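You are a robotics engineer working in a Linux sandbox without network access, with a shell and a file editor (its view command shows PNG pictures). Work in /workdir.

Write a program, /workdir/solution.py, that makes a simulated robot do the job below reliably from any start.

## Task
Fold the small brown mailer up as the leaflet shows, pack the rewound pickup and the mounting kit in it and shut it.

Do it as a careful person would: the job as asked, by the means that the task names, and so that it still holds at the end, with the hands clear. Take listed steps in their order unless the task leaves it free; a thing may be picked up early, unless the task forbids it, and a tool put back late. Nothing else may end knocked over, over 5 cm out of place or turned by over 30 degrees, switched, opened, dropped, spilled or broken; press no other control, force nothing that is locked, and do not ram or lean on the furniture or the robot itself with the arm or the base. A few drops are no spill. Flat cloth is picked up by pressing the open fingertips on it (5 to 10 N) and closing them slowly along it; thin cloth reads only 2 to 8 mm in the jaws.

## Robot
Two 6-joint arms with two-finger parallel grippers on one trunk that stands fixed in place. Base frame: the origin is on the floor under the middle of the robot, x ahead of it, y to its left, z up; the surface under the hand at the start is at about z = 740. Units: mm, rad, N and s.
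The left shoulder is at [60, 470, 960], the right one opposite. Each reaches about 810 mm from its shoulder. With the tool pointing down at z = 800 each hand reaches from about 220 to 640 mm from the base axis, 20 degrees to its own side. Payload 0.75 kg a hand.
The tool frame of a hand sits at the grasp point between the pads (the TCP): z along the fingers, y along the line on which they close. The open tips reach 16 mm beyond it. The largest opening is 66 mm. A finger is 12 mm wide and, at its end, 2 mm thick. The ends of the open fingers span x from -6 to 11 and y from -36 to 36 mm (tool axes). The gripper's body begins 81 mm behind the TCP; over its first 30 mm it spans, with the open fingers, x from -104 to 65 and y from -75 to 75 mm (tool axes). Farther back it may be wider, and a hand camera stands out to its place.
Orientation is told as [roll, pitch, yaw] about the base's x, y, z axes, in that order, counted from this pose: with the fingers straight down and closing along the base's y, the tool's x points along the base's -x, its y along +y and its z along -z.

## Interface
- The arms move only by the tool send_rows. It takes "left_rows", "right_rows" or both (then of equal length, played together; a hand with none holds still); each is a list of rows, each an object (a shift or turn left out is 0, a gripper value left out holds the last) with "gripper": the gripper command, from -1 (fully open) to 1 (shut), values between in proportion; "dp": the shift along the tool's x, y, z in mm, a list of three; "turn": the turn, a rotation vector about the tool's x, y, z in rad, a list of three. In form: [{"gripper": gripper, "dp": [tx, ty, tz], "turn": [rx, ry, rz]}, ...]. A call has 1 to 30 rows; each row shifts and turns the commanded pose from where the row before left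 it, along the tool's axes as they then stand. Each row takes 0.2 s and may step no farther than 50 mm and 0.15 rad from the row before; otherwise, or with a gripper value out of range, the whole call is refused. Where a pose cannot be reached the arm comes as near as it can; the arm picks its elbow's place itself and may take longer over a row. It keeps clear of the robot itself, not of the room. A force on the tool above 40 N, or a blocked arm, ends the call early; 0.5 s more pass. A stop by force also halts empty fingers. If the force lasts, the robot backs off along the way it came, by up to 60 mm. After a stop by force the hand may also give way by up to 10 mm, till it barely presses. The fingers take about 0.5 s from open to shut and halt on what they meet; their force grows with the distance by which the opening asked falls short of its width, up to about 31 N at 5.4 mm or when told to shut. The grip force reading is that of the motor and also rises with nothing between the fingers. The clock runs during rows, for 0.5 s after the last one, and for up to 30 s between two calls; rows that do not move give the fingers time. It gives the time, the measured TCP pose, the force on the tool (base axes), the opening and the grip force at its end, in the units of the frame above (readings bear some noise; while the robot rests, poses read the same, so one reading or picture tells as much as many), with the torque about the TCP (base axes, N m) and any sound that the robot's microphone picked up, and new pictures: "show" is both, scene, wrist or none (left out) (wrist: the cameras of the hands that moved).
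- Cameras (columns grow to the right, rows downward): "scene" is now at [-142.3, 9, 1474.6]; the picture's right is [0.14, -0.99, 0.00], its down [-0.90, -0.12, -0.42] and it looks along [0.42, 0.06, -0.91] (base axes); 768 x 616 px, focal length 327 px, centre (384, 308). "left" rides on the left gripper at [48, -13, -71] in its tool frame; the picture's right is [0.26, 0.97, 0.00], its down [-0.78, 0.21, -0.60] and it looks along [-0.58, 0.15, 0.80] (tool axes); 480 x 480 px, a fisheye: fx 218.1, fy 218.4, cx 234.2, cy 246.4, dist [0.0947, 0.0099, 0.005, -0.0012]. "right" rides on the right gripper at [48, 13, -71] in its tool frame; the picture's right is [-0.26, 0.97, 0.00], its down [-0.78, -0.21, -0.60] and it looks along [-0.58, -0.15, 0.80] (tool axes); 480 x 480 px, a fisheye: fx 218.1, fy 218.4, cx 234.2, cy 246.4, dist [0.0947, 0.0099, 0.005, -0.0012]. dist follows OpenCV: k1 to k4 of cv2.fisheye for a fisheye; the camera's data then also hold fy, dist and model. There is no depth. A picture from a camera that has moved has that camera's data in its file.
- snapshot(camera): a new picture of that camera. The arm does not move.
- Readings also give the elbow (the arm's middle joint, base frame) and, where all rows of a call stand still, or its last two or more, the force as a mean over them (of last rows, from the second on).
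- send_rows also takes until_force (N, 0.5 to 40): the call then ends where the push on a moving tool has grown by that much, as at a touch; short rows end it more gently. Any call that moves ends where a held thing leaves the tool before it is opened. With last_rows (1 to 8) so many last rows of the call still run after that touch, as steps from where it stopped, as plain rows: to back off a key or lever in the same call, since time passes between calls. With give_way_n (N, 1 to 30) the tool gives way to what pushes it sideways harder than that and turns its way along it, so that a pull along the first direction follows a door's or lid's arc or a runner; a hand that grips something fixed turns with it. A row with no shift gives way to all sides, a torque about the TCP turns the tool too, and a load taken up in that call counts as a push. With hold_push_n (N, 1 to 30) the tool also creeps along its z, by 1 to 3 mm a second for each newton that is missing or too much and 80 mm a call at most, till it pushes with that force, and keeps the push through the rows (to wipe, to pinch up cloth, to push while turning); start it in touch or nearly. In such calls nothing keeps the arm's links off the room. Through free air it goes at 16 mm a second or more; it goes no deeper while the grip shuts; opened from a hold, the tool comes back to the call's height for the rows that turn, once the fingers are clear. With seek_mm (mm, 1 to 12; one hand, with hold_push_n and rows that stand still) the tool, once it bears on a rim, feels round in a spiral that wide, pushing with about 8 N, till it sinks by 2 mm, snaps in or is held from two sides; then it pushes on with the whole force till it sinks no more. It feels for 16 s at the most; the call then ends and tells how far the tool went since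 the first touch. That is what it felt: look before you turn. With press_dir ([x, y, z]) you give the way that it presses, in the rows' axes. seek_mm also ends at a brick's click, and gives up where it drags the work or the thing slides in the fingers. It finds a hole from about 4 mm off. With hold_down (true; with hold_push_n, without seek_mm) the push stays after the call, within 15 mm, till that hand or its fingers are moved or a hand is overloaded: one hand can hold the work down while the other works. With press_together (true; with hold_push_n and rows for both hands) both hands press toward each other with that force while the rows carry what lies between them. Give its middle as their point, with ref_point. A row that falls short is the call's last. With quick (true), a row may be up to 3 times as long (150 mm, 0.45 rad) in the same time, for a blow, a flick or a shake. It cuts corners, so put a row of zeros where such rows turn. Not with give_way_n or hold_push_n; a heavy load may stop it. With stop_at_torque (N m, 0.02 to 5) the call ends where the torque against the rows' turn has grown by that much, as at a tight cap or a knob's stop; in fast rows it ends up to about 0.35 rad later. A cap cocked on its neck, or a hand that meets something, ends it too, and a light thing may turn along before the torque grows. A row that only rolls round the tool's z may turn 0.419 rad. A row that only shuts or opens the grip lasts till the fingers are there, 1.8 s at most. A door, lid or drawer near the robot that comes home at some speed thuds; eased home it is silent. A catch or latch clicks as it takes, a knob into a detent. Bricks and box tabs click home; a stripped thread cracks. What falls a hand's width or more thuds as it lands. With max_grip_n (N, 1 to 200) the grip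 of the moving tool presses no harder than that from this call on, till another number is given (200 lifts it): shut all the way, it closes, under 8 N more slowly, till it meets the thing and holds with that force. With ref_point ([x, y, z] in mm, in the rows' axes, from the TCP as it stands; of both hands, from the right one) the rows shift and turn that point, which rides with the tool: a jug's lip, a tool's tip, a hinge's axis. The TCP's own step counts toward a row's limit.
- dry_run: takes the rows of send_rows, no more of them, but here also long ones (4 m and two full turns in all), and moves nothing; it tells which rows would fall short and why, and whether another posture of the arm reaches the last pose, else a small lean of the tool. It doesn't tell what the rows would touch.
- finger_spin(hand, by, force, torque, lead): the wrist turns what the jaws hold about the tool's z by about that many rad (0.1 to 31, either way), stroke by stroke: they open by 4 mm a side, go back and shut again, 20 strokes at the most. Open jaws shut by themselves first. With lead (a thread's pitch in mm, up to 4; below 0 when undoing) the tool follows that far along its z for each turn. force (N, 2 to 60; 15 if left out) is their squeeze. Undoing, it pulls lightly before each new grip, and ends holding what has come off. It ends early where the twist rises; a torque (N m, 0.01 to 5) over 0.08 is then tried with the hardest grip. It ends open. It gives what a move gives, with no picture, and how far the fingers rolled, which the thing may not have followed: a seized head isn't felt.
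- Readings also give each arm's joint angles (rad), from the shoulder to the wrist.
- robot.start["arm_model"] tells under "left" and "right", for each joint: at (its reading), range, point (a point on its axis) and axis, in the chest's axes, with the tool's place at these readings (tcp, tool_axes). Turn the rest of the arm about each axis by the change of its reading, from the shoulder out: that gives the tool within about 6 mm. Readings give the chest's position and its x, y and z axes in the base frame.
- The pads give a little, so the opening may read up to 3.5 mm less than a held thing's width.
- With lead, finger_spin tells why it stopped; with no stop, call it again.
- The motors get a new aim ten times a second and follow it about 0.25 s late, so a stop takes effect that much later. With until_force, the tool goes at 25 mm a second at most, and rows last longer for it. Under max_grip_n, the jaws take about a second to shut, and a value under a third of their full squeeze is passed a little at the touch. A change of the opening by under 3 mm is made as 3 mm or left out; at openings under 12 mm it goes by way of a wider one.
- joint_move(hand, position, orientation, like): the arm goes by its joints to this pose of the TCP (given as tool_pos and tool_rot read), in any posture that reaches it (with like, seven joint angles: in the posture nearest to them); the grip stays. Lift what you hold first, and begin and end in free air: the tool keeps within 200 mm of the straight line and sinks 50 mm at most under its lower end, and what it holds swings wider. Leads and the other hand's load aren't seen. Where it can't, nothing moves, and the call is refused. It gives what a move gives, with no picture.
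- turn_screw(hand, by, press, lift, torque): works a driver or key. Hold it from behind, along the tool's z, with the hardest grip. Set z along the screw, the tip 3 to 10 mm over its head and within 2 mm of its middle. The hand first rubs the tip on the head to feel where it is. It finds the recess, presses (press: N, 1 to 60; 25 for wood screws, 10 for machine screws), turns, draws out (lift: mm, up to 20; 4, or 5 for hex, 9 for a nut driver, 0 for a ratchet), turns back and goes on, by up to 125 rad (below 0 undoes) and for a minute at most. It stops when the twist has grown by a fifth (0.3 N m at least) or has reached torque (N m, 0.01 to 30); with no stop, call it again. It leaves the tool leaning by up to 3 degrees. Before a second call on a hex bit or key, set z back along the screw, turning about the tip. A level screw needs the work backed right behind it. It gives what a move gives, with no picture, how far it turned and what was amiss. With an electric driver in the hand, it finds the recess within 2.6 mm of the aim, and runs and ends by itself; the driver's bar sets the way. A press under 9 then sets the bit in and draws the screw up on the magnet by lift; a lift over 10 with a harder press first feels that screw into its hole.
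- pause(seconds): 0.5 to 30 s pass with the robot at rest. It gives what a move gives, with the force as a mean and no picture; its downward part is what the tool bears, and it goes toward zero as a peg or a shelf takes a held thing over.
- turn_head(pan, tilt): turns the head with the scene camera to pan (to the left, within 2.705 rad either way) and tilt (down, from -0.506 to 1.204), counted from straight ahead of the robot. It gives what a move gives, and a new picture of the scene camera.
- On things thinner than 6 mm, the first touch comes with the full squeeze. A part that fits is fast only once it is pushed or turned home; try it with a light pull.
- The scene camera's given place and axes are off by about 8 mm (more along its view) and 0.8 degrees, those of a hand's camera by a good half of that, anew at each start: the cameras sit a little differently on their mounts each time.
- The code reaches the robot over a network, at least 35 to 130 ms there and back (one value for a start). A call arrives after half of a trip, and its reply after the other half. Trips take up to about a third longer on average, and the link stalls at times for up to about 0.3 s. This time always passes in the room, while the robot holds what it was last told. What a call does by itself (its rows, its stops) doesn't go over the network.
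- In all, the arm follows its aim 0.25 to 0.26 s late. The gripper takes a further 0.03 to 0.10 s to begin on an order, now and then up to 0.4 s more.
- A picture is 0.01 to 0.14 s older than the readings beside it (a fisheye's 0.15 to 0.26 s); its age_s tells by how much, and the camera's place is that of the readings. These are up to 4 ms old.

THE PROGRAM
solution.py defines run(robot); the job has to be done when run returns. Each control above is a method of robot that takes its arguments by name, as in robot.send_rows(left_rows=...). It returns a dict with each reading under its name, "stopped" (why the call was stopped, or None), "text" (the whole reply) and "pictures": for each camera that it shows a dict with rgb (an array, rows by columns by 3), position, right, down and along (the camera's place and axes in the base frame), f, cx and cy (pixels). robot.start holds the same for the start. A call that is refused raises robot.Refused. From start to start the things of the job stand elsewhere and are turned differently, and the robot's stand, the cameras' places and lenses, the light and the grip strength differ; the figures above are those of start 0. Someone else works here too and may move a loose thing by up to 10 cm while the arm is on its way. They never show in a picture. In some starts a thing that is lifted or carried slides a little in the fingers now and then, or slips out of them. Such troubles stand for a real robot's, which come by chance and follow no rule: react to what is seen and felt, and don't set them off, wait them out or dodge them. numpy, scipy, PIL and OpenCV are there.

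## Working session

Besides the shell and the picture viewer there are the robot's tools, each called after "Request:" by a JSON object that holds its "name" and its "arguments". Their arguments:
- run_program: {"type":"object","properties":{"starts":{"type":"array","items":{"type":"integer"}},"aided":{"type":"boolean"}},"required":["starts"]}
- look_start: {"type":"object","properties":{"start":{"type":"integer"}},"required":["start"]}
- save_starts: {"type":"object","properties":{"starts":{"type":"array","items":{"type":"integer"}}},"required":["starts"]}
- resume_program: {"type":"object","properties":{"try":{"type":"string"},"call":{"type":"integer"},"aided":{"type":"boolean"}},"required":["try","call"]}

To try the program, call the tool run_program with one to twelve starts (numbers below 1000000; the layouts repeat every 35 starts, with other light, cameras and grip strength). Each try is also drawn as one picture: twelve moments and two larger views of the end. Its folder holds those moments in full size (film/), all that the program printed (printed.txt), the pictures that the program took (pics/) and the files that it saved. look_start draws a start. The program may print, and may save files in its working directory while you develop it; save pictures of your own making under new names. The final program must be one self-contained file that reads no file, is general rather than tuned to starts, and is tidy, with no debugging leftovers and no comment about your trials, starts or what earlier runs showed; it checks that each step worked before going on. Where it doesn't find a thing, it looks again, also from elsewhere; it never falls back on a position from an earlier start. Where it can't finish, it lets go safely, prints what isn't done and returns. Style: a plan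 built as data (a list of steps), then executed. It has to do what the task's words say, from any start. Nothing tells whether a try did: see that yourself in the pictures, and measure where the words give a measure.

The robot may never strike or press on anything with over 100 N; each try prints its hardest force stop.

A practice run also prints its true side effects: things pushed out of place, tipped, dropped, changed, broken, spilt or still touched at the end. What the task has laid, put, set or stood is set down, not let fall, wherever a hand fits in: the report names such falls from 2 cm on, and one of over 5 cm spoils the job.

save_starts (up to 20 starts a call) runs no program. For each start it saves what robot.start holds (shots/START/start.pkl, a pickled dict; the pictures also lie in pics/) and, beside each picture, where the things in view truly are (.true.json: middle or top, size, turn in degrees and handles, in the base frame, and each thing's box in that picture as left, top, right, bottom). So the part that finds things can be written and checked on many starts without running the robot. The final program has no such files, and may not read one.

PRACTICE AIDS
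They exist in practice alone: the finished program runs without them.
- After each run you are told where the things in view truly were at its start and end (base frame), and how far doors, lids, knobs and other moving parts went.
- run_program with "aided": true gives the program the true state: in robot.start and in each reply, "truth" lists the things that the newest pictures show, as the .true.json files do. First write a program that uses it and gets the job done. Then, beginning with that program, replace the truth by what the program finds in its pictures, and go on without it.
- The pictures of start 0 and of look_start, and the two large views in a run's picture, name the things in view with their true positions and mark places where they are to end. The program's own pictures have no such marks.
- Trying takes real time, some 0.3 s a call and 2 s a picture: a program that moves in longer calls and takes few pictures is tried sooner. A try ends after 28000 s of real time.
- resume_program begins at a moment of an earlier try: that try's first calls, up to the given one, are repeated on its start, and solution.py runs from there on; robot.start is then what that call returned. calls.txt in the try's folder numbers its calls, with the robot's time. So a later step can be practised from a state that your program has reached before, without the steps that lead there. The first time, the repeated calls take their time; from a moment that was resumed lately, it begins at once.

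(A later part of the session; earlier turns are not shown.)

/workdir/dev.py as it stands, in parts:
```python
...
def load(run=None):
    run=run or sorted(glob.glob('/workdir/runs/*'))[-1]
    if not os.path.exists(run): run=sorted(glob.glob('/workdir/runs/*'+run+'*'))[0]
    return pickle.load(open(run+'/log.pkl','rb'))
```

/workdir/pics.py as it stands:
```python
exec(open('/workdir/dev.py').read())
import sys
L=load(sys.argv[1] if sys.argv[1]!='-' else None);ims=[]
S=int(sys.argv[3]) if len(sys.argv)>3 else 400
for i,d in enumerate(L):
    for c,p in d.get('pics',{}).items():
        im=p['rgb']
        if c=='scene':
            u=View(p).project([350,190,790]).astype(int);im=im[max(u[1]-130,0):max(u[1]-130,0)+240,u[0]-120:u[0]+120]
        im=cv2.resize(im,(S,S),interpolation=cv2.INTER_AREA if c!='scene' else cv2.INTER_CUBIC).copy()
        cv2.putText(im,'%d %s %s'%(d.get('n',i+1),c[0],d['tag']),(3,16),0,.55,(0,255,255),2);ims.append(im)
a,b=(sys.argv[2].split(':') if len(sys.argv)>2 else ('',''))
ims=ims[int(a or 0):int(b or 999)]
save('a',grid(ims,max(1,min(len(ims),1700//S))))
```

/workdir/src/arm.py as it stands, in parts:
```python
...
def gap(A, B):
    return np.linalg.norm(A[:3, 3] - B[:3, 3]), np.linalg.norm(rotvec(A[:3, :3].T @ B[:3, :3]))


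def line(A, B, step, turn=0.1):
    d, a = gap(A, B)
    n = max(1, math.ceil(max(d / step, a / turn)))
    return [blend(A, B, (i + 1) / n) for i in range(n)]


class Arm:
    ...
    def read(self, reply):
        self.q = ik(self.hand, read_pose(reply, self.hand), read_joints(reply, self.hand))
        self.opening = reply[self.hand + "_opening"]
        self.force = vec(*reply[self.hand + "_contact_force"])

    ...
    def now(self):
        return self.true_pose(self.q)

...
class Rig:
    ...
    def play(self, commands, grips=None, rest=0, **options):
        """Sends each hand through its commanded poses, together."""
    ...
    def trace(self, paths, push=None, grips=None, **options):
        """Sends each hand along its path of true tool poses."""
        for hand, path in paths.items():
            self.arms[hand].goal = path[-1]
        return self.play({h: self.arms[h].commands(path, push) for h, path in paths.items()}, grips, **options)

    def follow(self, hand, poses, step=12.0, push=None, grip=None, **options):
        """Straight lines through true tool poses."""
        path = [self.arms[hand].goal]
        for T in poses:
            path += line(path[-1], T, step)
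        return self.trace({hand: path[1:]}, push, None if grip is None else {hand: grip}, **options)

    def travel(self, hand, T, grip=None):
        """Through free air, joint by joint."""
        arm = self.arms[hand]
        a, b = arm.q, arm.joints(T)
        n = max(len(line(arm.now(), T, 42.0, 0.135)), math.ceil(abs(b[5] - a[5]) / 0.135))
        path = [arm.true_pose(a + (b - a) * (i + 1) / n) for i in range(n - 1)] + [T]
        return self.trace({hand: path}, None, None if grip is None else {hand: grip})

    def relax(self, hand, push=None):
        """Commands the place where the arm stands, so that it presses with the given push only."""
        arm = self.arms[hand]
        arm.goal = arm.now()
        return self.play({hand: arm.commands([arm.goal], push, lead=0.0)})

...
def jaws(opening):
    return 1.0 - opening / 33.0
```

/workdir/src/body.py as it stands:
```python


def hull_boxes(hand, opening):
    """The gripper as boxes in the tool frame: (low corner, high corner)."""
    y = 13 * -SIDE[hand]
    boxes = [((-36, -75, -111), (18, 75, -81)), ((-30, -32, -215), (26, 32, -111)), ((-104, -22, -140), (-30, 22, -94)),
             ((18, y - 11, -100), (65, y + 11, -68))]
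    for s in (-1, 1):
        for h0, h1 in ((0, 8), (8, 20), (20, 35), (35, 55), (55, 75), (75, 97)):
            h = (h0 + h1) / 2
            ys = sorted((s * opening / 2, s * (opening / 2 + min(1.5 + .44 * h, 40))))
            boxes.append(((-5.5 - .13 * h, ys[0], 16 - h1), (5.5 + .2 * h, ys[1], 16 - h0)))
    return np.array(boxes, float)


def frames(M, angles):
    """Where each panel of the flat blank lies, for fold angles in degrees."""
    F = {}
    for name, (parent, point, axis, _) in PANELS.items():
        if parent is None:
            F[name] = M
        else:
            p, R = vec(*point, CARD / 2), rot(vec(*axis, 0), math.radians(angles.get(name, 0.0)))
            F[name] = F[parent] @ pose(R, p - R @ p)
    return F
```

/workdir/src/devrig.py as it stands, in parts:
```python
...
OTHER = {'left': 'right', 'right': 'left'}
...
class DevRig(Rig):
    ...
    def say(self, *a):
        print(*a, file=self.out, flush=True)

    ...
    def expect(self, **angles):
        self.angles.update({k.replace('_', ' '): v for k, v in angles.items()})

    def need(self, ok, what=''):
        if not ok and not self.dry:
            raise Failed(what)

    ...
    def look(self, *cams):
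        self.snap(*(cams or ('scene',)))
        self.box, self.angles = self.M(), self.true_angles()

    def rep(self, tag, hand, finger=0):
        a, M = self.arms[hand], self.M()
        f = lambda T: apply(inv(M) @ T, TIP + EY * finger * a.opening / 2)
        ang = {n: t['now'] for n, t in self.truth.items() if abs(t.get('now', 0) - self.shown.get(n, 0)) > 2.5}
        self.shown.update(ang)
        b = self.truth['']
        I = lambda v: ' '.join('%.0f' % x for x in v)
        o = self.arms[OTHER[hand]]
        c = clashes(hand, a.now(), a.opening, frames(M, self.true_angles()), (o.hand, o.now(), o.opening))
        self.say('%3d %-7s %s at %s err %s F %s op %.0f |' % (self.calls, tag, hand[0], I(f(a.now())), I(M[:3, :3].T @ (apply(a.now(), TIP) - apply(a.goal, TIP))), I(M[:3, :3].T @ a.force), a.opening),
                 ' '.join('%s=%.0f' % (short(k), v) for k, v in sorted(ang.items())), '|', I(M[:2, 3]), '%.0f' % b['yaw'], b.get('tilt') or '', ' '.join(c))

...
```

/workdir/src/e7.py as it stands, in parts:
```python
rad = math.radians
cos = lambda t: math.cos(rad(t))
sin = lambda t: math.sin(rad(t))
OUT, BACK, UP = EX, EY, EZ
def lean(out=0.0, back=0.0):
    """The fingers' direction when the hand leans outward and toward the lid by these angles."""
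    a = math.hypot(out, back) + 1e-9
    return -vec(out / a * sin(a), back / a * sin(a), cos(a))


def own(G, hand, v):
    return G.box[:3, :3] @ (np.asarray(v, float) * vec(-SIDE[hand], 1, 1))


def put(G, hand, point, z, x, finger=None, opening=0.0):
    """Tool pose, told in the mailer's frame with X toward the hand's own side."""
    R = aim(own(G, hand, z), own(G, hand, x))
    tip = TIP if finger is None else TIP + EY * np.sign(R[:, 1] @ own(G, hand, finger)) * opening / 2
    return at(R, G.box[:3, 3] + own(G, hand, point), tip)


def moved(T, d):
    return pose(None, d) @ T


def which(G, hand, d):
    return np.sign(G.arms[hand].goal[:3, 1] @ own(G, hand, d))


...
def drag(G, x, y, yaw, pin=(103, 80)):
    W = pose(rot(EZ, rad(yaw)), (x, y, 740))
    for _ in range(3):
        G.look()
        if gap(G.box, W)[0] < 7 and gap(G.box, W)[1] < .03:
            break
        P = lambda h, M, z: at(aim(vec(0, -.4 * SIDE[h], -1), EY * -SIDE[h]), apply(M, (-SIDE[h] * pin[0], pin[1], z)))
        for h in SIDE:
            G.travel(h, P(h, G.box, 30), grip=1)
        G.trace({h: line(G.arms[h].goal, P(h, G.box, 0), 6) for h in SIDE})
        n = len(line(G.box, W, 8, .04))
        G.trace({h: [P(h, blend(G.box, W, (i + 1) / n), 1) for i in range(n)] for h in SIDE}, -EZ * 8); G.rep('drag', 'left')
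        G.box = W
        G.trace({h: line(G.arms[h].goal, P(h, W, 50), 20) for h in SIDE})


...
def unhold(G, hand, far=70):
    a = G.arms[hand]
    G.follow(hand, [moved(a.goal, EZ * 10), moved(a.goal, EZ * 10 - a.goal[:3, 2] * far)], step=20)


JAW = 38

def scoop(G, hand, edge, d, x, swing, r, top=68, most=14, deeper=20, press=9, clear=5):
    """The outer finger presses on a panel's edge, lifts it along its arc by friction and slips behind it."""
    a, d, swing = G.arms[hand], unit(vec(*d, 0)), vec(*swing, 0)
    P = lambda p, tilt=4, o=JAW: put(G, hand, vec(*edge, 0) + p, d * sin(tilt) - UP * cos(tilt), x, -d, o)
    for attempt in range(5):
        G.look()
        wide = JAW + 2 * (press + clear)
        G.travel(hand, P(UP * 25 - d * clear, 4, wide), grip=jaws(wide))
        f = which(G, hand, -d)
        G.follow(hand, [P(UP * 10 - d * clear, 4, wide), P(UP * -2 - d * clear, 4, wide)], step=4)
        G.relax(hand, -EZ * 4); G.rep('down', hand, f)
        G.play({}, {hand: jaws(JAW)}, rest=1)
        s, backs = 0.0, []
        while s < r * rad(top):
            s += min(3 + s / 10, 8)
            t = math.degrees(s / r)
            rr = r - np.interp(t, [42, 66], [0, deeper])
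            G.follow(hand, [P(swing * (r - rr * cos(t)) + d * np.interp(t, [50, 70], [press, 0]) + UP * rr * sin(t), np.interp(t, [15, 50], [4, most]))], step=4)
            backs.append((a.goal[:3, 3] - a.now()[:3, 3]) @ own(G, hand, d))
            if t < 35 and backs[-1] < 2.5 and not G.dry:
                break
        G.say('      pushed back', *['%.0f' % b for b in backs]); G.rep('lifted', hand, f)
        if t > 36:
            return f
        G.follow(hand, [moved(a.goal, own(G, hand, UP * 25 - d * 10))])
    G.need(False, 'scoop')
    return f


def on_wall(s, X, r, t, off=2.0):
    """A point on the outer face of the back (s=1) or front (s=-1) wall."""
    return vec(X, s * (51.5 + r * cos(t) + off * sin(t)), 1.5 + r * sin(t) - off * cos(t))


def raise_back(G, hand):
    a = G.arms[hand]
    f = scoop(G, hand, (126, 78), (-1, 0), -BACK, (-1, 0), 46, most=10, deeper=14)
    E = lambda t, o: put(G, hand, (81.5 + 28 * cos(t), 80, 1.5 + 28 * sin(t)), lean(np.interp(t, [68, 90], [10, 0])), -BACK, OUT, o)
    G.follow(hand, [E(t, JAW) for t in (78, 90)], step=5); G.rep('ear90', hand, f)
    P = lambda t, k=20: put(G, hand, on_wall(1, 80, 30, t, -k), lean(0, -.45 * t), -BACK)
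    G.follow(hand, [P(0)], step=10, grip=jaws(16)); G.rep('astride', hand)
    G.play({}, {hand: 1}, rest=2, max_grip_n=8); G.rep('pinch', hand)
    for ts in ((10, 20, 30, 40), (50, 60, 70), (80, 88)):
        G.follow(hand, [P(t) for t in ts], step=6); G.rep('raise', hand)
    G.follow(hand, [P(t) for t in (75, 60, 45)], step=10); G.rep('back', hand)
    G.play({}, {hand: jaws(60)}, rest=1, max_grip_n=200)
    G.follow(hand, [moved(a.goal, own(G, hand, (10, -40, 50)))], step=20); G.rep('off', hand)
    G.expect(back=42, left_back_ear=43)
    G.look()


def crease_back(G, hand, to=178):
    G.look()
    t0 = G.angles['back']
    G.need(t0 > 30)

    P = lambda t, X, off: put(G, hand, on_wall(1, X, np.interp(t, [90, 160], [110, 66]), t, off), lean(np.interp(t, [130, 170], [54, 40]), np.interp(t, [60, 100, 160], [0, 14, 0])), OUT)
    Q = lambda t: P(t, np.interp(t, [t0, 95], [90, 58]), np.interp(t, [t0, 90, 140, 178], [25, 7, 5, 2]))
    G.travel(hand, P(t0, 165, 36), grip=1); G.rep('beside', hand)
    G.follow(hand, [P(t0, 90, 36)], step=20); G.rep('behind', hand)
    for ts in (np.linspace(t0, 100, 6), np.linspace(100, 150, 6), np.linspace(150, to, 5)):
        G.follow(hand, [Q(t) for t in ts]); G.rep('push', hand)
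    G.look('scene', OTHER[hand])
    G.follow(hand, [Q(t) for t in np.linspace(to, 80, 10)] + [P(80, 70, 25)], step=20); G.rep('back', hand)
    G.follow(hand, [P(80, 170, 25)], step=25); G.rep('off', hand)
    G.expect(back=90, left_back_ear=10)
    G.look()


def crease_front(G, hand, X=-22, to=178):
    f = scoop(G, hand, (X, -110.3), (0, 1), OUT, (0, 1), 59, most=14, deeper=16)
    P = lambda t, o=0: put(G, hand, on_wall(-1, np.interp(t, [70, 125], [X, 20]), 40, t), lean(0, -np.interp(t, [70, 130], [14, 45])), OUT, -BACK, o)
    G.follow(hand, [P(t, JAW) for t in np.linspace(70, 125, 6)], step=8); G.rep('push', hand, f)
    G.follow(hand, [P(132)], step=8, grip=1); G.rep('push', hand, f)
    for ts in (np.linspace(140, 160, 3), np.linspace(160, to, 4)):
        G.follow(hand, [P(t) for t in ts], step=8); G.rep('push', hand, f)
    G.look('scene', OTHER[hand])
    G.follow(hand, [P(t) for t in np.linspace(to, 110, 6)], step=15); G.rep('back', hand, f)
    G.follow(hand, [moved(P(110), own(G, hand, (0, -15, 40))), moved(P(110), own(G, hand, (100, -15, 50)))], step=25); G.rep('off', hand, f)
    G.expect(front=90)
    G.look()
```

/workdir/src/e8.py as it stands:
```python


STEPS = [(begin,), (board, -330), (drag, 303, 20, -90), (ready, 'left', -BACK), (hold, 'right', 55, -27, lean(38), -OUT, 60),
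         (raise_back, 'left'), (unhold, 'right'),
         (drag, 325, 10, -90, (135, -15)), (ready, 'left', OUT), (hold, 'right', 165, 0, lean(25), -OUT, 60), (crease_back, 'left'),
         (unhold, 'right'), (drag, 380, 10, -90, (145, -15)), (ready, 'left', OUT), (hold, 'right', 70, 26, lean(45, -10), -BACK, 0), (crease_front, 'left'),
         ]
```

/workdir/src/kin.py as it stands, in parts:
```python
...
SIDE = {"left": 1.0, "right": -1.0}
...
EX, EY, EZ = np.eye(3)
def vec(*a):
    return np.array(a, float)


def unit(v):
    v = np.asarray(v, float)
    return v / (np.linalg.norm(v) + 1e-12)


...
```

```bash
cd /workdir
python3 - <<'E'
s=open('src/e7.py').read()
a=s.index('def scoop('); b=s.index('def on_wall')
s=s[:a]+'''def scoop(G, hand, panel, edge, d, x, r, top, press=9, clear=5):
    """The outer finger presses on a flat panel's edge and takes it up along its arc by friction."""
    a, d = G.arms[hand], unit(vec(*d, 0))
    P = lambda p, o=JAW: put(G, hand, vec(*edge, 0) + p, d * sin(4) - UP * cos(4), x, -d, o)
    arc = lambda t, less: d * r + (UP * sin(t) - d * cos(t)) * (r - less)
    for attempt in range(5):
        G.look()
        if G.angles[panel] > .3 * (top - 11):
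            return
        wide = JAW + 2 * (press + clear)
        G.travel(hand, P(UP * 25 - d * clear, wide), grip=jaws(wide))
        f = which(G, hand, -d)
        G.follow(hand, [P(UP * 10 - d * clear, wide), P(UP * -2 - d * clear, wide)], step=4)
        G.relax(hand, -EZ * 4); G.rep('down', hand, f)
        G.play({}, {hand: jaws(JAW)}, rest=1)
        s, backs = 0.0, []
        while s < r * rad(top):
            s += min(3 + s / 6, 10)
            t = math.degrees(s / r)
            G.follow(hand, [P(arc(t, np.interp(t, [20, 70], [press, press / 2])))], step=4)
            backs.append((a.now()[:3, 3] - a.goal[:3, 3]) @ own(G, hand, UP * sin(t) - d * cos(t)))
            if t < 30 and backs[-1] < 2.5 and not G.dry:
                break
        G.say('      pushed back', *['%.0f' % b for b in backs]); G.rep('lifted', hand, f)
        G.follow(hand, [P(arc(t, -12)), P(arc(t, -12) + UP * 15)], step=8); G.rep('let go', hand, f)
        G.expect(**{panel: .55 * (t - 11)})
    G.need(False, 'scoop')


'''+s[b:]
a=s.index("    f = scoop(G, hand, (126, 78)"); b=s.index("    G.play({}, {hand: 1}, rest=2, max_grip_n=8)")
s=s[:a]+'''    scoop(G, hand, hand + ' back ear', (126, 78), (-1, 0), -BACK, 46, 80)
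    E = lambda X, z: put(G, hand, (X, 81.5, z), lean(), -BACK)
    G.follow(hand, [E(97, 55), E(97, 18)], grip=-1); G.rep('astride', hand)
    G.follow(hand, [E(80, 21)], step=5)
    P = lambda t, k=20: put(G, hand, on_wall(1, 80, 30, t, -k), lean(0, -.45 * t), -BACK)
    G.play({}, {hand: jaws(16)}, rest=2); G.rep('near', hand)
'''+s[b:]
a=s.index('def crease_front')
s=s[:a]+'''def crease_front(G, hand, X=-22, to=178):
    scoop(G, hand, 'front', (X, -110.3), (0, 1), OUT, 59, 80)
    t0 = G.angles['front']
    L = lambda t: lean(0, -np.interp(t, [t0, 90, 140], [0, 20, 42]))
    P = lambda t: put(G, hand, on_wall(-1, 30, 42, t, np.interp(t, [t0, 100, 178], [16, 7, 3])), L(t), -BACK)
    E = lambda z: put(G, hand, (30, -51.5 - 59 * cos(t0) - 16, z), L(t0), -BACK)
    G.follow(hand, [moved(G.arms[hand].goal, own(G, hand, (50, 0, 10)))], step=20)
    G.travel(hand, E(70), grip=1)
    G.follow(hand, [E(16)]); G.rep('before', hand)
    for ts in (np.linspace(t0 + 10, 120, 8), np.linspace(130, 160, 4), np.linspace(160, to, 4)):
        G.follow(hand, [P(t) for t in ts], step=8); G.rep('push', hand)
    G.look('scene', OTHER[hand])
    G.follow(hand, [P(t) for t in np.linspace(to, 110, 6)], step=15); G.rep('back', hand)
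    G.follow(hand, [moved(P(110), own(G, hand, (0, -15, 40))), moved(P(110), own(G, hand, (100, -15, 50)))], step=25); G.rep('off', hand)
    G.expect(front=90)
    G.look()
'''
open('src/e7.py','w').write(s)
E
./mk -r 021 26 kin.py cam.py model.py body.py arm.py devrig.py e7.py e8.py && ./dry | grep -v board
```

```text
-- 12 drag   drag:676 l:lw/cam 0 r:rw/cam 0
-- 15 crease_front   crease_front:781 l:front/cam 0
-- 15 crease_front   crease_front:783 l:front/cam 0
```

Request:
{"name": "resume_program", "arguments": {"try": "021_start7", "call": 26, "aided": true}}

```text
start 7: the program ran to its end; ended at 102 s after 56 calls; force stops 1, the hardest at 50 N; side effects: parcel goods was pushed out of place; pickup mailer right inner is still touched; picture: runs/022_start7/film.png
truly, at the start (base frame, mm): small brown mailer middle [302.0, 68.0, 741.0], turned -88.0 degrees; rewound pickup middle [410.0, -174.0, 756.0], turned 130.0 degrees; small brown mailer inside top [306.0, 68.0, 743.0], turned -88.0 degrees; mounting kit middle [347.0, -226.0, 756.0], turned 130.0 degrees; small brown mailer back wall middle [383.0, 71.0, 741.0], turned to -0.0 degrees (shut 90.0, open 0.0); small brown mailer left back ear middle [378.0, 173.0, 741.0], turned to 0.0 degrees (shut 90.0, open 0.0); small brown mailer left outer wall middle [298.0, 181.0, 741.0], turned to -0.0 degrees (shut 90.0, open 0.0); small brown mailer front wall middle [222.0, 65.0, 741.0], turned to 0.0 degrees (shut 90.0, open 0.0); small brown mailer left wall top middle [297.0, 214.0, 741.0], turned to -0.0 degrees (shut 90.0, open 0.0); small brown mailer left front ear middle [219.0, 168.0, 741.0], turned to -0.0 degrees (shut 90.0, open 0.0); small brown mailer lid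 middle [463.0, 74.0, 741.0], turned to -0.0 degrees (shut 90.0, open 0.0); small brown mailer right back ear middle [385.0, -31.0, 741.0], turned to 0.0 degrees (shut 90.0, open 0.0); small brown mailer left lid wing middle [459.0, 167.0, 741.0], turned to 0.0 degrees (shut 90.0, open 0.0); small brown mailer left inner wall middle [296.0, 246.0, 741.0], turned to -0.0 degrees (shut 90.0, open 0.0); small brown mailer right outer wall middle [306.0, -45.0, 741.0], turned to -0.0 degrees (shut 90.0, open 0.0); small brown mailer right front ear middle [226.0, -37.0, 741.0], turned to -0.0 degrees (shut 90.0, open 0.0)
truly, at the end (base frame, mm): small brown mailer middle [319.0, 11.0, 742.0], turned -90.0 degrees; rewound pickup middle [412.0, -306.0, 756.0], turned 126.0 degrees; small brown mailer inside top [323.0, 11.0, 743.0], turned -90.0 degrees; mounting kit middle [346.0, -354.0, 756.0], turned 126.0 degrees; small brown mailer right inner wall middle [319.0, -167.0, 741.0], turned to 0.1 degrees (shut 90.0, open 0.0); small brown mailer right wall top middle [319.0, -135.0, 741.0], turned to -0.1 degrees (shut 90.0, open 0.0); small brown mailer right outer wall middle [319.0, -102.0, 742.0], turned to -0.0 degrees (shut 90.0, open 0.0); small brown mailer right back ear middle [398.0, -91.0, 748.0], turned to 0.0 degrees (shut 90.0, open 0.0); small brown mailer right front ear middle [239.0, -92.0, 742.0], turned to 0.2 degrees (shut 90.0, open 0.0); small brown mailer left inner wall middle [319.0, 189.0, 742.0], turned to 0.0 degrees (shut 90.0, open 0.0); small brown mailer left wall top middle [319.0, 157.0, 742.0], turned to 0.7 degrees (shut 90.0, open 0.0); small brown mailer left outer wall middle [319.0, 124.0, 742.0], turned to 0.0 degrees (shut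 90.0, open 0.0); small brown mailer right lid wing middle [477.0, -82.0, 766.0], turned to 0.0 degrees (shut 90.0, open 0.0); small brown mailer left back ear middle [394.0, 105.0, 765.0], turned to 52.1 degrees (shut 90.0, open 0.0); order board middle [376.0, -332.0, 744.0], turned 126.0 degrees; small brown mailer left front ear middle [239.0, 113.0, 742.0], turned to 0.0 degrees (shut 90.0, open 0.0)
truly, parts that move: small brown mailer back wall turns from 90 (shut) to 0 (open) degrees: -0 at the start, -0 to 39.9 on the way, 13.1 at the end; small brown mailer left back ear turns from 90 (shut) to 0 (open) degrees: 0 at the start, 0 to 93.3 on the way, 52.1 at the end; small brown mailer left outer wall turns from 90 (shut) to 0 (open) degrees: -0 at the start, -0 to 0.1 on the way, 0 at the end; small brown mailer front wall turns from 90 (shut) to 0 (open) degrees: 0 at the start, 0 to 1.1 on the way, 0 at the end; small brown mailer left wall top turns from 90 (shut) to 0 (open) degrees: -0 at the start, -0 to 0.7 on the way, 0.7 at the end; small brown mailer left front ear turns from 90 (shut) to 0 (open) degrees: -0 at the start, -0 to -0 on the way, 0 at the end; small brown mailer lid turns from 90 (shut) to 0 (open) degrees: -0 at the start, -0 to -0 on the way, -0 at the end; small brown mailer right back ear turns from 90 (shut) to 0 (open) degrees: 0 at the start, 0 to 0 on the way, 0 at the end
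```

```bash
cd /workdir && ./o 170
```

```text
-- 5 raise_back ['left'] from call 26 t 34.5
 30 down    l at -131 77 -1 err 0 0 -0 F 1 2 1 op 66 |  | 305 25 -92  back/-0
      pushed back 6 5 5 4 4 4 3 3 3 4 5
 42 lifted  l at -82 77 47 err 1 2 5 F -11 -12 6 op 38 | lbe=88 | 307 23 -93  lbe/+0
 43 let go  l at -81 74 74 err 1 -1 1 F -1 0 -8 op 38 | lbe=42 | 307 23 -93  
 45 astride l at -97 82 18 err -0 0 -0 F 1 1 4 op 66 |  | 307 23 -93  
 47 near    l at -81 83 22 err -1 1 1 F -10 -8 3 op 16 | lbe=77 | 307 23 -93  lbe/+2
 48 pinch   l at -80 84 22 err 1 2 1 F -6 -5 5 op 2 | lbe=89 | 307 23 -93  lbe/+2
 49 raise   l at -80 75 32 err -6 5 -4 F 12 15 -12 op 2 | back=16 | 302 25 -90 1 lbe/+2
 50 raise   l at -80 68 36 err -9 10 -1 F 8 14 -8 op 3 | back=31 | 299 27 -88  lbe/-2
 51 raise   l at -80 63 38 err -9 14 6 F -3 10 10 op 3 | back=40 | 298 28 -87  lbe/-2
 52 back    l at -77 72 32 err -7 -1 -5 F -16 -10 2 op 3 | back=22 lbe=93 | 299 27 -88  lbe/+0
 54 off     l at -82 35 87 err 1 1 1 F 11 7 -6 op 60 | back=14 lbe=52 | 299 27 -88  
-- 6 unhold ['right'] from call 55 t 70.2
-- 7 drag [325, 10, -90, (135, -15)] from call 56 t 72.1
   !! 61 stopped in row 3 (left hand): the force on the tool passed its limit at 50 N (the readings []
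 61 drag    l at -135 -16 3 err 0 0 0 F 1 2 0 op 0 |  | 305 21 -88  lo/-0 lt/+0
 67 drag    l at -133 -10 3 err -1 -6 2 F -8 -11 12 op 0 |  | 316 13 -89  lo/+0 lt/+0
 73 drag    l at -133 -14 3 err 1 -6 2 F -8 -13 14 op 0 |  | 318 11 -90  lo/+0 lt/+0
-- 8 ready ['left', v] from call 74 t 92.2
-- 9 hold ['right', 165, 0, v, v, 60] from call 75 t 97.9
 78 hold    r at 162 5 3 err 2 -2 -4 F -5 11 13 op 59 |  | 319 11 -90  ri/-0
-- 10 crease_back ['left'] from call 78 t 101.9
FAILED 
```

```bash
cd /workdir
python3 - <<'E'
s=open('src/e7.py').read()
a=s.index("    E = lambda X, z: put(G, hand, (X, 81.5, z)"); b=s.index("def crease_back")
s=s[:a]+'''    G.look()
    P = lambda t, L, X=80, k=20: put(G, hand, on_wall(1, X, 30, t, -k), lean(0, L), -BACK)
    G.follow(hand, [P(0, 0, 97, 55), P(0, 10, 97, 18)], grip=-1); G.rep('astride', hand)
    G.follow(hand, [P(0, 10)], step=5)
    G.play({}, {hand: jaws(16)}, rest=2); G.rep('near', hand)
    for t0, t1 in ((0, 60), (27, 87)):
        G.follow(hand, [P(t0, 10)], step=6)
        G.play({}, {hand: 1}, rest=2, max_grip_n=15); G.rep('pinch', hand)
        if t0 == 0:
            unhold(G, OTHER[hand])
        Q = lambda t: P(t, 10 + t0 - t)
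        G.follow(hand, [Q(t) for t in np.linspace(t0, t1, 9)], step=6); G.rep('raise', hand)
        G.follow(hand, [Q(t) for t in np.linspace(t1, .55 * (t1 - 11), 4)], step=6); G.rep('back', hand)
        G.play({}, {hand: jaws(16 if t0 == 0 else 60)}, rest=1, max_grip_n=200); G.rep('open', hand)
    G.follow(hand, [moved(a.goal, own(G, hand, (10, -40, 50)))], step=20); G.rep('off', hand)
    G.expect(back=42, left_back_ear=43)
    G.look()


'''+s[b:]
s=s.replace("G.trace({h: line(G.arms[h].goal, P(h, G.box, 0), 6) for h in SIDE})","G.trace({h: line(G.arms[h].goal, P(h, G.box, 2), 6) for h in SIDE})")
s=s.replace("(i + 1) / n), 1) for i in range(n)] for h in SIDE}, -EZ * 8)","(i + 1) / n), 3) for i in range(n)] for h in SIDE}, -EZ * 6)")
s=s.replace("if gap(G.box, W)[0] < 7 and gap(G.box, W)[1] < .03:","if gap(G.box, W)[0] < 10 and gap(G.box, W)[1] < .06:")
open('src/e7.py','w').write(s)
s=open('src/e8.py').read()
s=s.replace("(raise_back, 'left'), (unhold, 'right'),","(raise_back, 'left'),")
open('src/e8.py','w').write(s)
E
./mk -r 021 26 kin.py cam.py model.py body.py arm.py devrig.py e7.py e8.py && ./dry | grep -v board
```

```text
-- 11 drag   drag:676 l:lw/cam 0 r:rw/cam 0
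-- 14 crease_front   crease_front:785 l:front/cam 0
-- 14 crease_front   crease_front:787 l:front/cam 0
```

Request:
{"name": "resume_program", "arguments": {"try": "021_start7", "call": 26, "aided": true}}

```text
start 7: the program ran to its end; ended at 102 s after 50 calls; force stops 0; side effects: parcel goods was pushed out of place; pickup mailer right inner is still touched; picture: runs/023_start7/film.png
truly, at the start (base frame, mm): small brown mailer middle [302.0, 68.0, 741.0], turned -88.0 degrees; rewound pickup middle [410.0, -174.0, 756.0], turned 130.0 degrees; small brown mailer inside top [306.0, 68.0, 743.0], turned -88.0 degrees; mounting kit middle [347.0, -226.0, 756.0], turned 130.0 degrees; small brown mailer back wall middle [383.0, 71.0, 741.0], turned to -0.0 degrees (shut 90.0, open 0.0); small brown mailer left back ear middle [378.0, 173.0, 741.0], turned to 0.0 degrees (shut 90.0, open 0.0); small brown mailer left outer wall middle [298.0, 181.0, 741.0], turned to -0.0 degrees (shut 90.0, open 0.0); small brown mailer front wall middle [222.0, 65.0, 741.0], turned to 0.0 degrees (shut 90.0, open 0.0); small brown mailer left wall top middle [297.0, 214.0, 741.0], turned to -0.0 degrees (shut 90.0, open 0.0); small brown mailer left front ear middle [219.0, 168.0, 741.0], turned to -0.0 degrees (shut 90.0, open 0.0); small brown mailer lid middle [463.0, 74.0, 741.0], turned to -0.0 degrees (shut 90.0, open 0.0); small brown mailer right back ear middle [385.0, -31.0, 741.0], turned to 0.0 degrees (shut 90.0, open 0.0); small brown mailer left lid wing middle [459.0, 167.0, 741.0], turned to 0.0 degrees (shut 90.0, open 0.0); small brown mailer left inner wall middle [296.0, 246.0, 741.0], turned to -0.0 degrees (shut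 90.0, open 0.0); small brown mailer right outer wall middle [306.0, -45.0, 741.0], turned to -0.0 degrees (shut 90.0, open 0.0); small brown mailer right front ear middle [226.0, -37.0, 741.0], turned to -0.0 degrees (shut 90.0, open 0.0)
truly, at the end (base frame, mm): small brown mailer middle [319.0, 9.0, 742.0], turned -91.0 degrees; small brown mailer inside top [323.0, 9.0, 743.0], turned -91.0 degrees; mounting kit middle [346.0, -354.0, 756.0], turned 126.0 degrees; small brown mailer right inner wall middle [316.0, -169.0, 741.0], turned to 0.3 degrees (shut 90.0, open 0.0); small brown mailer right wall top middle [316.0, -137.0, 741.0], turned to -0.2 degrees (shut 90.0, open 0.0); small brown mailer right outer wall middle [317.0, -104.0, 742.0], turned to -0.0 degrees (shut 90.0, open 0.0); small brown mailer right back ear middle [397.0, -95.0, 742.0], turned to 0.6 degrees (shut 90.0, open 0.0); small brown mailer right front ear middle [237.0, -92.0, 742.0], turned to 0.9 degrees (shut 90.0, open 0.0); small brown mailer left inner wall middle [322.0, 187.0, 742.0], turned to 0.0 degrees (shut 90.0, open 0.0); small brown mailer left wall top middle [321.0, 155.0, 742.0], turned to 0.3 degrees (shut 90.0, open 0.0); small brown mailer left outer wall middle [321.0, 122.0, 742.0], turned to 0.0 degrees (shut 90.0, open 0.0); order board middle [376.0, -332.0, 744.0], turned 126.0 degrees; small brown mailer left front ear middle [241.0, 113.0, 742.0], turned to 0.5 degrees (shut 90.0, open 0.0); small brown mailer right lid wing middle [478.0, -87.0, 742.0], turned to 1.3 degrees (shut 90.0, open 0.0); small brown mailer left back ear middle [400.0, 102.0, 759.0], turned to 50.9 degrees (shut 90.0, open 0.0); small brown mailer back wall middle [400.0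, 8.0, 742.0], turned to -0.0 degrees (shut 90.0, open 0.0)
truly, parts that move: small brown mailer back wall turns from 90 (shut) to 0 (open) degrees: -0 at the start, -4.7 to 13.3 on the way, -0 at the end; small brown mailer left back ear turns from 90 (shut) to 0 (open) degrees: 0 at the start, 0 to 89.2 on the way, 50.9 at the end; small brown mailer left outer wall turns from 90 (shut) to 0 (open) degrees: -0 at the start, -0.1 to 0.1 on the way, 0 at the end; small brown mailer front wall turns from 90 (shut) to 0 (open) degrees: 0 at the start, -0.1 to 0.1 on the way, 0.1 at the end; small brown mailer left wall top turns from 90 (shut) to 0 (open) degrees: -0 at the start, -0 to 0.3 on the way, 0.3 at the end; small brown mailer left front ear turns from 90 (shut) to 0 (open) degrees: -0 at the start, -0 to 0.5 on the way, 0.5 at the end; small brown mailer lid turns from 90 (shut) to 0 (open) degrees: -0 at the start, -0.1 to 7.4 on the way, 0.4 at the end; small brown mailer right back ear turns from 90 (shut) to 0 (open) degrees: 0 at the start, 0 to 0.6 on the way, 0.6 at the end
```

```bash
cd /workdir && ./o 170
```

```text
-- 5 raise_back ['left'] from call 26 t 34.5
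 30 down    l at -131 77 -1 err -0 -0 -0 F -1 -2 1 op 66 |  | 305 25 -92  back/-0
      pushed back 6 5 5 5 5 4 3 3 3 4 5
 42 lifted  l at -82 77 47 err 1 2 5 F -12 -10 6 op 38 | lbe=87 | 306 23 -93  lbe/+0
 43 let go  l at -81 74 73 err 1 -1 0 F -0 0 -8 op 38 | lbe=42 | 306 23 -93  
 46 astride l at -97 82 20 err 0 0 0 F -10 -13 2 op 66 |  | 306 23 -93  
 48 near    l at -81 82 23 err -0 0 1 F -13 -12 4 op 16 | lbe=78 | 306 23 -93  lbe/+2
 50 pinch   l at -80 81 20 err -0 -1 -1 F -2 1 6 op 2 | lbe=88 | 306 23 -93  lbe/+2
 52 raise   l at -81 78 37 err -1 1 -1 F 2 3 6 op 2 | back=13 | 279 22 -92 3 lbe/-0
 53 back    l at -80 88 33 err 1 0 0 F -10 -9 2 op 2 | back=-5 lid=7 | 287 26 -94 5 lbe/+1
 54 open    l at -95 82 32 err 0 1 -1 F -9 -9 2 op 16 | back=-0 lbe=62 lid=0 | 287 14 -97  lbe/+1
 56 pinch   l at -103 80 34 err 1 1 1 F -5 -7 4 op 5 | lbe=57 | 295 -1 -93  lbe/+0
 57 raise   l at -84 78 47 err 3 9 15 F 5 7 13 op 3 | back=5 lbe=87 | 271 17 -92  lbe/-0
 58 back    l at -80 81 41 err 3 -0 4 F -9 -10 7 op 2 | back=-0 lid=5 | 284 22 -94 5 lbe/+0
 59 open    l at -86 79 37 err 1 0 1 F -6 -7 3 op 60 | lbe=51 lid=0 | 285 19 -95  
 60 off     l at -97 38 86 err -1 -1 -0 F 10 9 -5 op 60 |  | 285 19 -95  
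-- 6 drag [325, 10, -90, (135, -15)] from call 61 t 81.9
   ?? drag:673 r:PLATE 14
   ?? drag:674 r:PLATE 14
   ?? drag:676 r:PLATE 22
 66 drag    l at -137 -14 3 err -1 -6 -0 F -10 -13 18 op 0 |  | 316 9 -91  lo/+0 lt/-0
-- 7 ready ['left', v] from call 68 t 91.9
-- 8 hold ['right', 165, 0, v, v, 60] from call 69 t 97.4
 72 hold    r at 165 0 3 err 1 0 -0 F -8 7 20 op 59 |  | 319 9 -91  ri/-0
-- 9 crease_back ['left'] from call 72 t 102.0
FAILED 
```

```bash
cd /workdir
python3 - <<'E'
s=open('src/e7.py').read()
s=s.replace("rest=2, max_grip_n=15); G.rep('pinch', hand)\n        if t0 == 0:\n            unhold(G, OTHER[hand])\n","rest=2); G.rep('pinch', hand)\n")
s=s.replace("rest=1, max_grip_n=200); G.rep('open', hand)","rest=1); G.rep('open', hand)")
open('src/e7.py','w').write(s)
s=open('src/e8.py').read()
s=s.replace("(raise_back, 'left'),","(raise_back, 'left'), (unhold, 'right'),")
open('src/e8.py','w').write(s)
s=open('src/devrig.py').read()
s=s.replace("op %.0f |' %","op %.0f/%.0f |' %").replace("a.force), a.opening),","a.force), a.opening, self.reply[hand + '_gripper_force']),")
open('src/devrig.py','w').write(s)
E
./mk -r 021 26 kin.py cam.py model.py body.py arm.py devrig.py e7.py e8.py
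```

```text
(no output)
```

Request:
{"name": "resume_program", "arguments": {"try": "021_start7", "call": 26, "aided": true}}

```text
start 7: the program ran to its end; ended at 198 s after 120 calls; force stops 1, the hardest at 40 N; side effects: parcel goods was pushed out of place; pickup mailer is still touched; picture: runs/024_start7/film.png
truly, at the start (base frame, mm): small brown mailer middle [302.0, 68.0, 741.0], turned -88.0 degrees; rewound pickup middle [410.0, -174.0, 756.0], turned 130.0 degrees; small brown mailer inside top [306.0, 68.0, 743.0], turned -88.0 degrees; mounting kit middle [347.0, -226.0, 756.0], turned 130.0 degrees; small brown mailer back wall middle [383.0, 71.0, 741.0], turned to -0.0 degrees (shut 90.0, open 0.0); small brown mailer left back ear middle [378.0, 173.0, 741.0], turned to 0.0 degrees (shut 90.0, open 0.0); small brown mailer left outer wall middle [298.0, 181.0, 741.0], turned to -0.0 degrees (shut 90.0, open 0.0); small brown mailer front wall middle [222.0, 65.0, 741.0], turned to 0.0 degrees (shut 90.0, open 0.0); small brown mailer left wall top middle [297.0, 214.0, 741.0], turned to -0.0 degrees (shut 90.0, open 0.0); small brown mailer left front ear middle [219.0, 168.0, 741.0], turned to -0.0 degrees (shut 90.0, open 0.0); small brown mailer lid middle [463.0, 74.0, 741.0], turned to -0.0 degrees (shut 90.0, open 0.0); small brown mailer right back ear middle [385.0, -31.0, 741.0], turned to 0.0 degrees (shut 90.0, open 0.0); small brown mailer left lid wing middle [459.0, 167.0, 741.0], turned to 0.0 degrees (shut 90.0, open 0.0); small brown mailer left inner wall middle [296.0, 246.0, 741.0], turned to -0.0 degrees (shut 90.0, open 0.0); small brown mailer right outer wall middle [306.0, -45.0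, 741.0], turned to -0.0 degrees (shut 90.0, open 0.0); small brown mailer right front ear middle [226.0, -37.0, 741.0], turned to -0.0 degrees (shut 90.0, open 0.0)
truly, at the end (base frame, mm): small brown mailer middle [381.0, 2.0, 741.0], turned -90.0 degrees; rewound pickup middle [412.0, -306.0, 756.0], turned 126.0 degrees; small brown mailer inside top [385.0, 2.0, 743.0], turned -90.0 degrees; mounting kit middle [346.0, -354.0, 756.0], turned 126.0 degrees; small brown mailer right outer wall middle [380.0, -111.0, 742.0], turned to 0.5 degrees (shut 90.0, open 0.0); small brown mailer right back ear middle [456.0, -101.0, 756.0], turned to 0.0 degrees (shut 90.0, open 0.0); small brown mailer front wall middle [300.0, 2.0, 742.0], turned to 0.5 degrees (shut 90.0, open 0.0); small brown mailer right wall top middle [380.0, -144.0, 742.0], turned to -0.1 degrees (shut 90.0, open 0.0); small brown mailer right front ear middle [301.0, -100.0, 742.0], turned to 1.3 degrees (shut 90.0, open 0.0); small brown mailer right inner wall middle [380.0, -176.0, 742.0], turned to 0.2 degrees (shut 90.0, open 0.0); small brown mailer back wall middle [458.0, 1.0, 757.0], turned to 31.2 degrees (shut 90.0, open 0.0); small brown mailer right lid wing middle [525.0, -93.0, 798.0], turned to 0.0 degrees (shut 90.0, open 0.0); small brown mailer left front ear middle [302.0, 104.0, 742.0], turned to 0.9 degrees (shut 90.0, open 0.0); small brown mailer lid middle [525.0, 1.0, 798.0], turned to -0.1 degrees (shut 90.0, open 0.0); small brown mailer left outer wall middle [381.0, 115.0, 742.0], turned to 0.1 degrees (shut 90.0, open 0.0); small brown mailer left back ear middle [448.0, 95.0, 771.0], turned to 51.0 degrees (shut 90.0, open 0.0)
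truly, parts that move: small brown mailer back wall turns from 90 (shut) to 0 (open) degrees: -0 at the start, -0 to 80.2 on the way, 31.2 at the end; small brown mailer left back ear turns from 90 (shut) to 0 (open) degrees: 0 at the start, 0 to 89.6 on the way, 51 at the end; small brown mailer left outer wall turns from 90 (shut) to 0 (open) degrees: -0 at the start, -0.3 to 0.6 on the way, 0.1 at the end; small brown mailer front wall turns from 90 (shut) to 0 (open) degrees: 0 at the start, 0 to 10.2 on the way, 0.5 at the end; small brown mailer left wall top turns from 90 (shut) to 0 (open) degrees: -0 at the start, -0.2 to 0.3 on the way, -0.2 at the end; small brown mailer left front ear turns from 90 (shut) to 0 (open) degrees: -0 at the start, -0 to 0.9 on the way, 0.9 at the end; small brown mailer lid turns from 90 (shut) to 0 (open) degrees: -0 at the start, -0.1 to 0.1 on the way, -0.1 at the end; small brown mailer right back ear turns from 90 (shut) to 0 (open) degrees: 0 at the start, 0 to 0 on the way, 0 at the end
```

```bash
cd /workdir && ./o 170
```

```text
-- 5 raise_back ['left'] from call 26 t 34.5
 30 down    l at -131 77 -1 err -0 -0 -0 F -1 -2 1 op 66/0 |  | 305 25 -92  back/-0
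      pushed back 6 5 5 5 5 4 3 3 3 4 5
 42 lifted  l at -82 77 47 err -0 2 5 F -12 -10 6 op 38/0 | lbe=86 | 306 23 -93  lbe/+0
 43 let go  l at -82 75 73 err 0 -1 -0 F -0 1 -8 op 38/0 | lbe=42 | 306 23 -93  
 46 astride l at -97 82 20 err 0 0 1 F -10 -13 2 op 66/0 |  | 306 23 -93  
 48 near    l at -81 82 22 err -0 1 1 F -13 -12 4 op 17/1 | lbe=78 | 306 23 -93  lbe/+2
 50 pinch   l at -80 82 21 err -0 0 -0 F 2 5 0 op 2/31 | lbe=89 | 306 23 -93  lbe/+2
 51 raise   l at -81 50 38 err -1 1 1 F 1 3 7 op 2/31 | back=59 | 306 23 -93  lbe/-0
 52 back    l at -80 69 33 err 0 -1 -0 F -11 -8 3 op 2/31 | back=27 | 306 23 -93  lbe/+2
 53 open    l at -80 70 32 err 0 -0 -1 F -9 -8 2 op 16/1 | lbe=78 | 306 23 -93  lbe/+2
 55 pinch   l at -80 70 33 err 0 1 -0 F -6 -8 1 op 2/30 | back=21 lbe=89 | 306 23 -93  lbe/+2
 56 raise   l at -80 36 34 err -0 1 2 F 1 0 8 op 2/31 | back=80 | 306 23 -92  lbe/-0
 57 back    l at -79 63 37 err 1 0 0 F -9 -9 2 op 2/31 | back=36 | 306 23 -92  lbe/+2
 58 open    l at -79 63 37 err 1 0 0 F -10 -11 1 op 60/0 | lbe=52 | 306 22 -92  lbe/+1
 59 off     l at -89 22 86 err 2 -0 -0 F 10 9 -5 op 60/0 |  | 306 22 -92  
-- 6 unhold ['right'] from call 60 t 79.0
-- 7 drag [325, 10, -90, (135, -15)] from call 61 t 80.9
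 66 drag    l at -136 -15 3 err -2 -4 -0 F -10 -12 16 op 0/23 | back=32 | 319 11 -91  lo/-0 lt/-0
-- 8 ready ['left', v] from call 68 t 89.8
-- 9 hold ['right', 165, 0, v, v, 60] from call 69 t 95.5
 72 hold    r at 165 -1 3 err 0 0 -0 F -9 12 21 op 60/0 |  | 320 12 -91  ri/-0
-- 10 crease_back ['left'] from call 72 t 99.4
 74 beside  l at -168 159 29 err -0 -2 -1 F -2 -10 6 op 0/22 |  | 321 11 -92  
 75 behind  l at -96 164 31 err -3 2 1 F -7 -12 7 op 0/22 |  | 321 11 -92 2 lw/-3
 76 push    l at -59 38 105 err -0 -1 -0 F -1 1 4 op 0/22 |  | 321 11 -92  
 77 push    l at -59 -12 42 err -1 -1 1 F 1 2 4 op 0/22 |  | 321 11 -92  
 78 push    l at -58 -16 8 err 0 -0 2 F -9 -7 11 op 0/22 |  | 321 11 -92  
 81 back    l at -71 92 106 err -0 -3 0 F -5 -11 3 op 0/23 |  | 321 11 -92  
 82 off     l at -169 94 106 err 2 -1 1 F 4 12 -7 op 0/22 |  | 321 11 -92  
-- 11 unhold ['right'] from call 83 t 116.6
-- 12 drag [380, 10, -90, (145, -15)] from call 84 t 118.5
 89 drag    l at -146 -15 3 err 1 -6 -0 F -8 -15 18 op 0/22 |  | 372 8 -91  lo/-0 lt/-0 li/-0
-- 13 ready ['left', v] from call 91 t 131.3
-- 14 hold ['right', 70, 26, v, v, 0] from call 92 t 136.8
 95 hold    r at 69 27 3 err 1 0 -1 F -18 14 19 op 0/24 |  | 374 8 -91  base/-0
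-- 15 crease_front ['left'] from call 95 t 144.8
   ?? scoop:713 l:HAND 21
 99 down    l at 18 -116 -4 err -0 -0 0 F 1 1 4 op 66/1 |  | 373 7 -91  base/+0 front/+0 HAND17
   ?? scoop:720 l:HAND 21
      pushed back 7 7 7 0
104 lifted  l at 20 -100 13 err -0 0 0 F 11 5 -5 op 38/0 |  | 374 5 -91  
   ?? scoop:725 l:PLATE 20
105 let go  l at 20 -122 32 err 1 -1 -1 F -1 0 -7 op 38/0 |  | 374 5 -91  
   ?? scoop:713 l:HAND 21
109 down    l at 20 -115 -4 err 0 -0 -0 F 5 3 3 op 66/0 |  | 374 5 -91  base/+0 front/+0 HAND17
   ?? scoop:720 l:HAND 21
   ?? scoop:720 l:HAND 22
      pushed back 8 7 7 7 1
115 lifted  l at 22 -99 19 err 1 -0 1 F -2 -1 -7 op 38/0 |  | 374 4 -91  HAND21
   ?? scoop:725 l:PLATE 24
116 let go  l at 22 -119 40 err 1 -1 1 F 0 1 -8 op 38/0 |  | 374 4 -91  
   ?? scoop:713 l:HAND 21
120 down    l at 20 -116 -3 err -1 -1 -2 F 14 7 3 op 66/0 |  | 374 4 -91  base/+0 front/+0 HAND17
   ?? scoop:720 l:HAND 22
   ?? scoop:720 l:HAND 22
   ?? scoop:720 l:HAND 21
   ?? scoop:720 l:HAND 21
   ?? scoop:720 l:HAND 21
      pushed back 7 6 6 6 0
126 lifted  l at 21 -100 17 err -0 -0 -0 F 1 0 -6 op 38/0 |  | 375 3 -91  HAND22
   ?? scoop:725 l:PLATE 24
127 let go  l at 22 -119 39 err 1 0 -1 F 0 2 -7 op 38/0 |  | 375 3 -91  
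   ?? scoop:711 l:HAND 21
   ?? scoop:713 l:HAND 20
131 down    l at 19 -115 -3 err -0 0 -0 F 3 2 0 op 66/0 |  | 375 3 -91  base/+0 front/+0 HAND17
   !! 132 stopped in row 1 (right hand): the force on the tool passed its limit at 40 N (the reading []
   ?? scoop:720 l:HAND 20
   ?? scoop:720 l:HAND 22
      pushed back 4 4 -0
135 lifted  l at 23 -104 19 err 4 2 11 F 0 -0 -8 op 38/0 |  | 381 2 -90  HAND20
   ?? scoop:725 l:PLATE 21
136 let go  l at 24 -125 40 err 5 2 13 F -1 -0 -8 op 38/0 |  | 381 2 -90  
   ?? scoop:711 l:HAND 21
   ?? scoop:713 l:HAND 17
140 down    l at 28 -112 10 err 1 -0 -1 F 18 7 -4 op 66/0 |  | 381 2 -90  HAND18
   ?? scoop:720 l:HAND 18
      pushed back -3
142 lifted  l at 28 -98 13 err 6 4 11 F -5 -2 2 op 38/0 |  | 381 2 -90  HAND17
   ?? scoop:725 l:HAND 21
143 let go  l at 29 -120 31 err 7 2 13 F -1 -1 -8 op 38/0 |  | 381 2 -90  
FAILED scoop
```

```bash
cd /workdir && ls runs/024_start7/film; python3 pics.py 024 0:99 260 && python3 -c "
exec(open('dev.py').read())
L=load('024')
for d in L:
    if 72<=d.get('n',0)<=84: print(d['n'],[(t['name'][19:],t['now']) for t in d.get('truth') or [] if abs(t.get('now',0))>3])
"
```

```text
00_34s.png
01_45s.png
02_52s.png
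03_69s.png
04_81s.png
05_95s.png
06_112s.png
07_125s.png
08_145s.png
09_165s.png
10_180s.png
11_198s.png
72 [('left back ear', 51.5)]
73 [('left back ear', 51.5)]
74 [('left back ear', 51.5)]
75 [('left back ear', 51.4), ('back wall', 32.2)]
76 [('left back ear', 51.1), ('back wall', 32.6)]
77 [('left back ear', 51.1), ('back wall', 32.6)]
78 [('left back ear', 51.1), ('back wall', 32.6)]
79 [('left back ear', 51.1), ('back wall', 32.6)]
80 [('left back ear', 51.1), ('back wall', 32.6)]
81 [('left back ear', 51.1), ('back wall', 32.6)]
82 [('left back ear', 51.1)]
83 [('left back ear', 51.1)]
84 [('left back ear', 51.1)]
```

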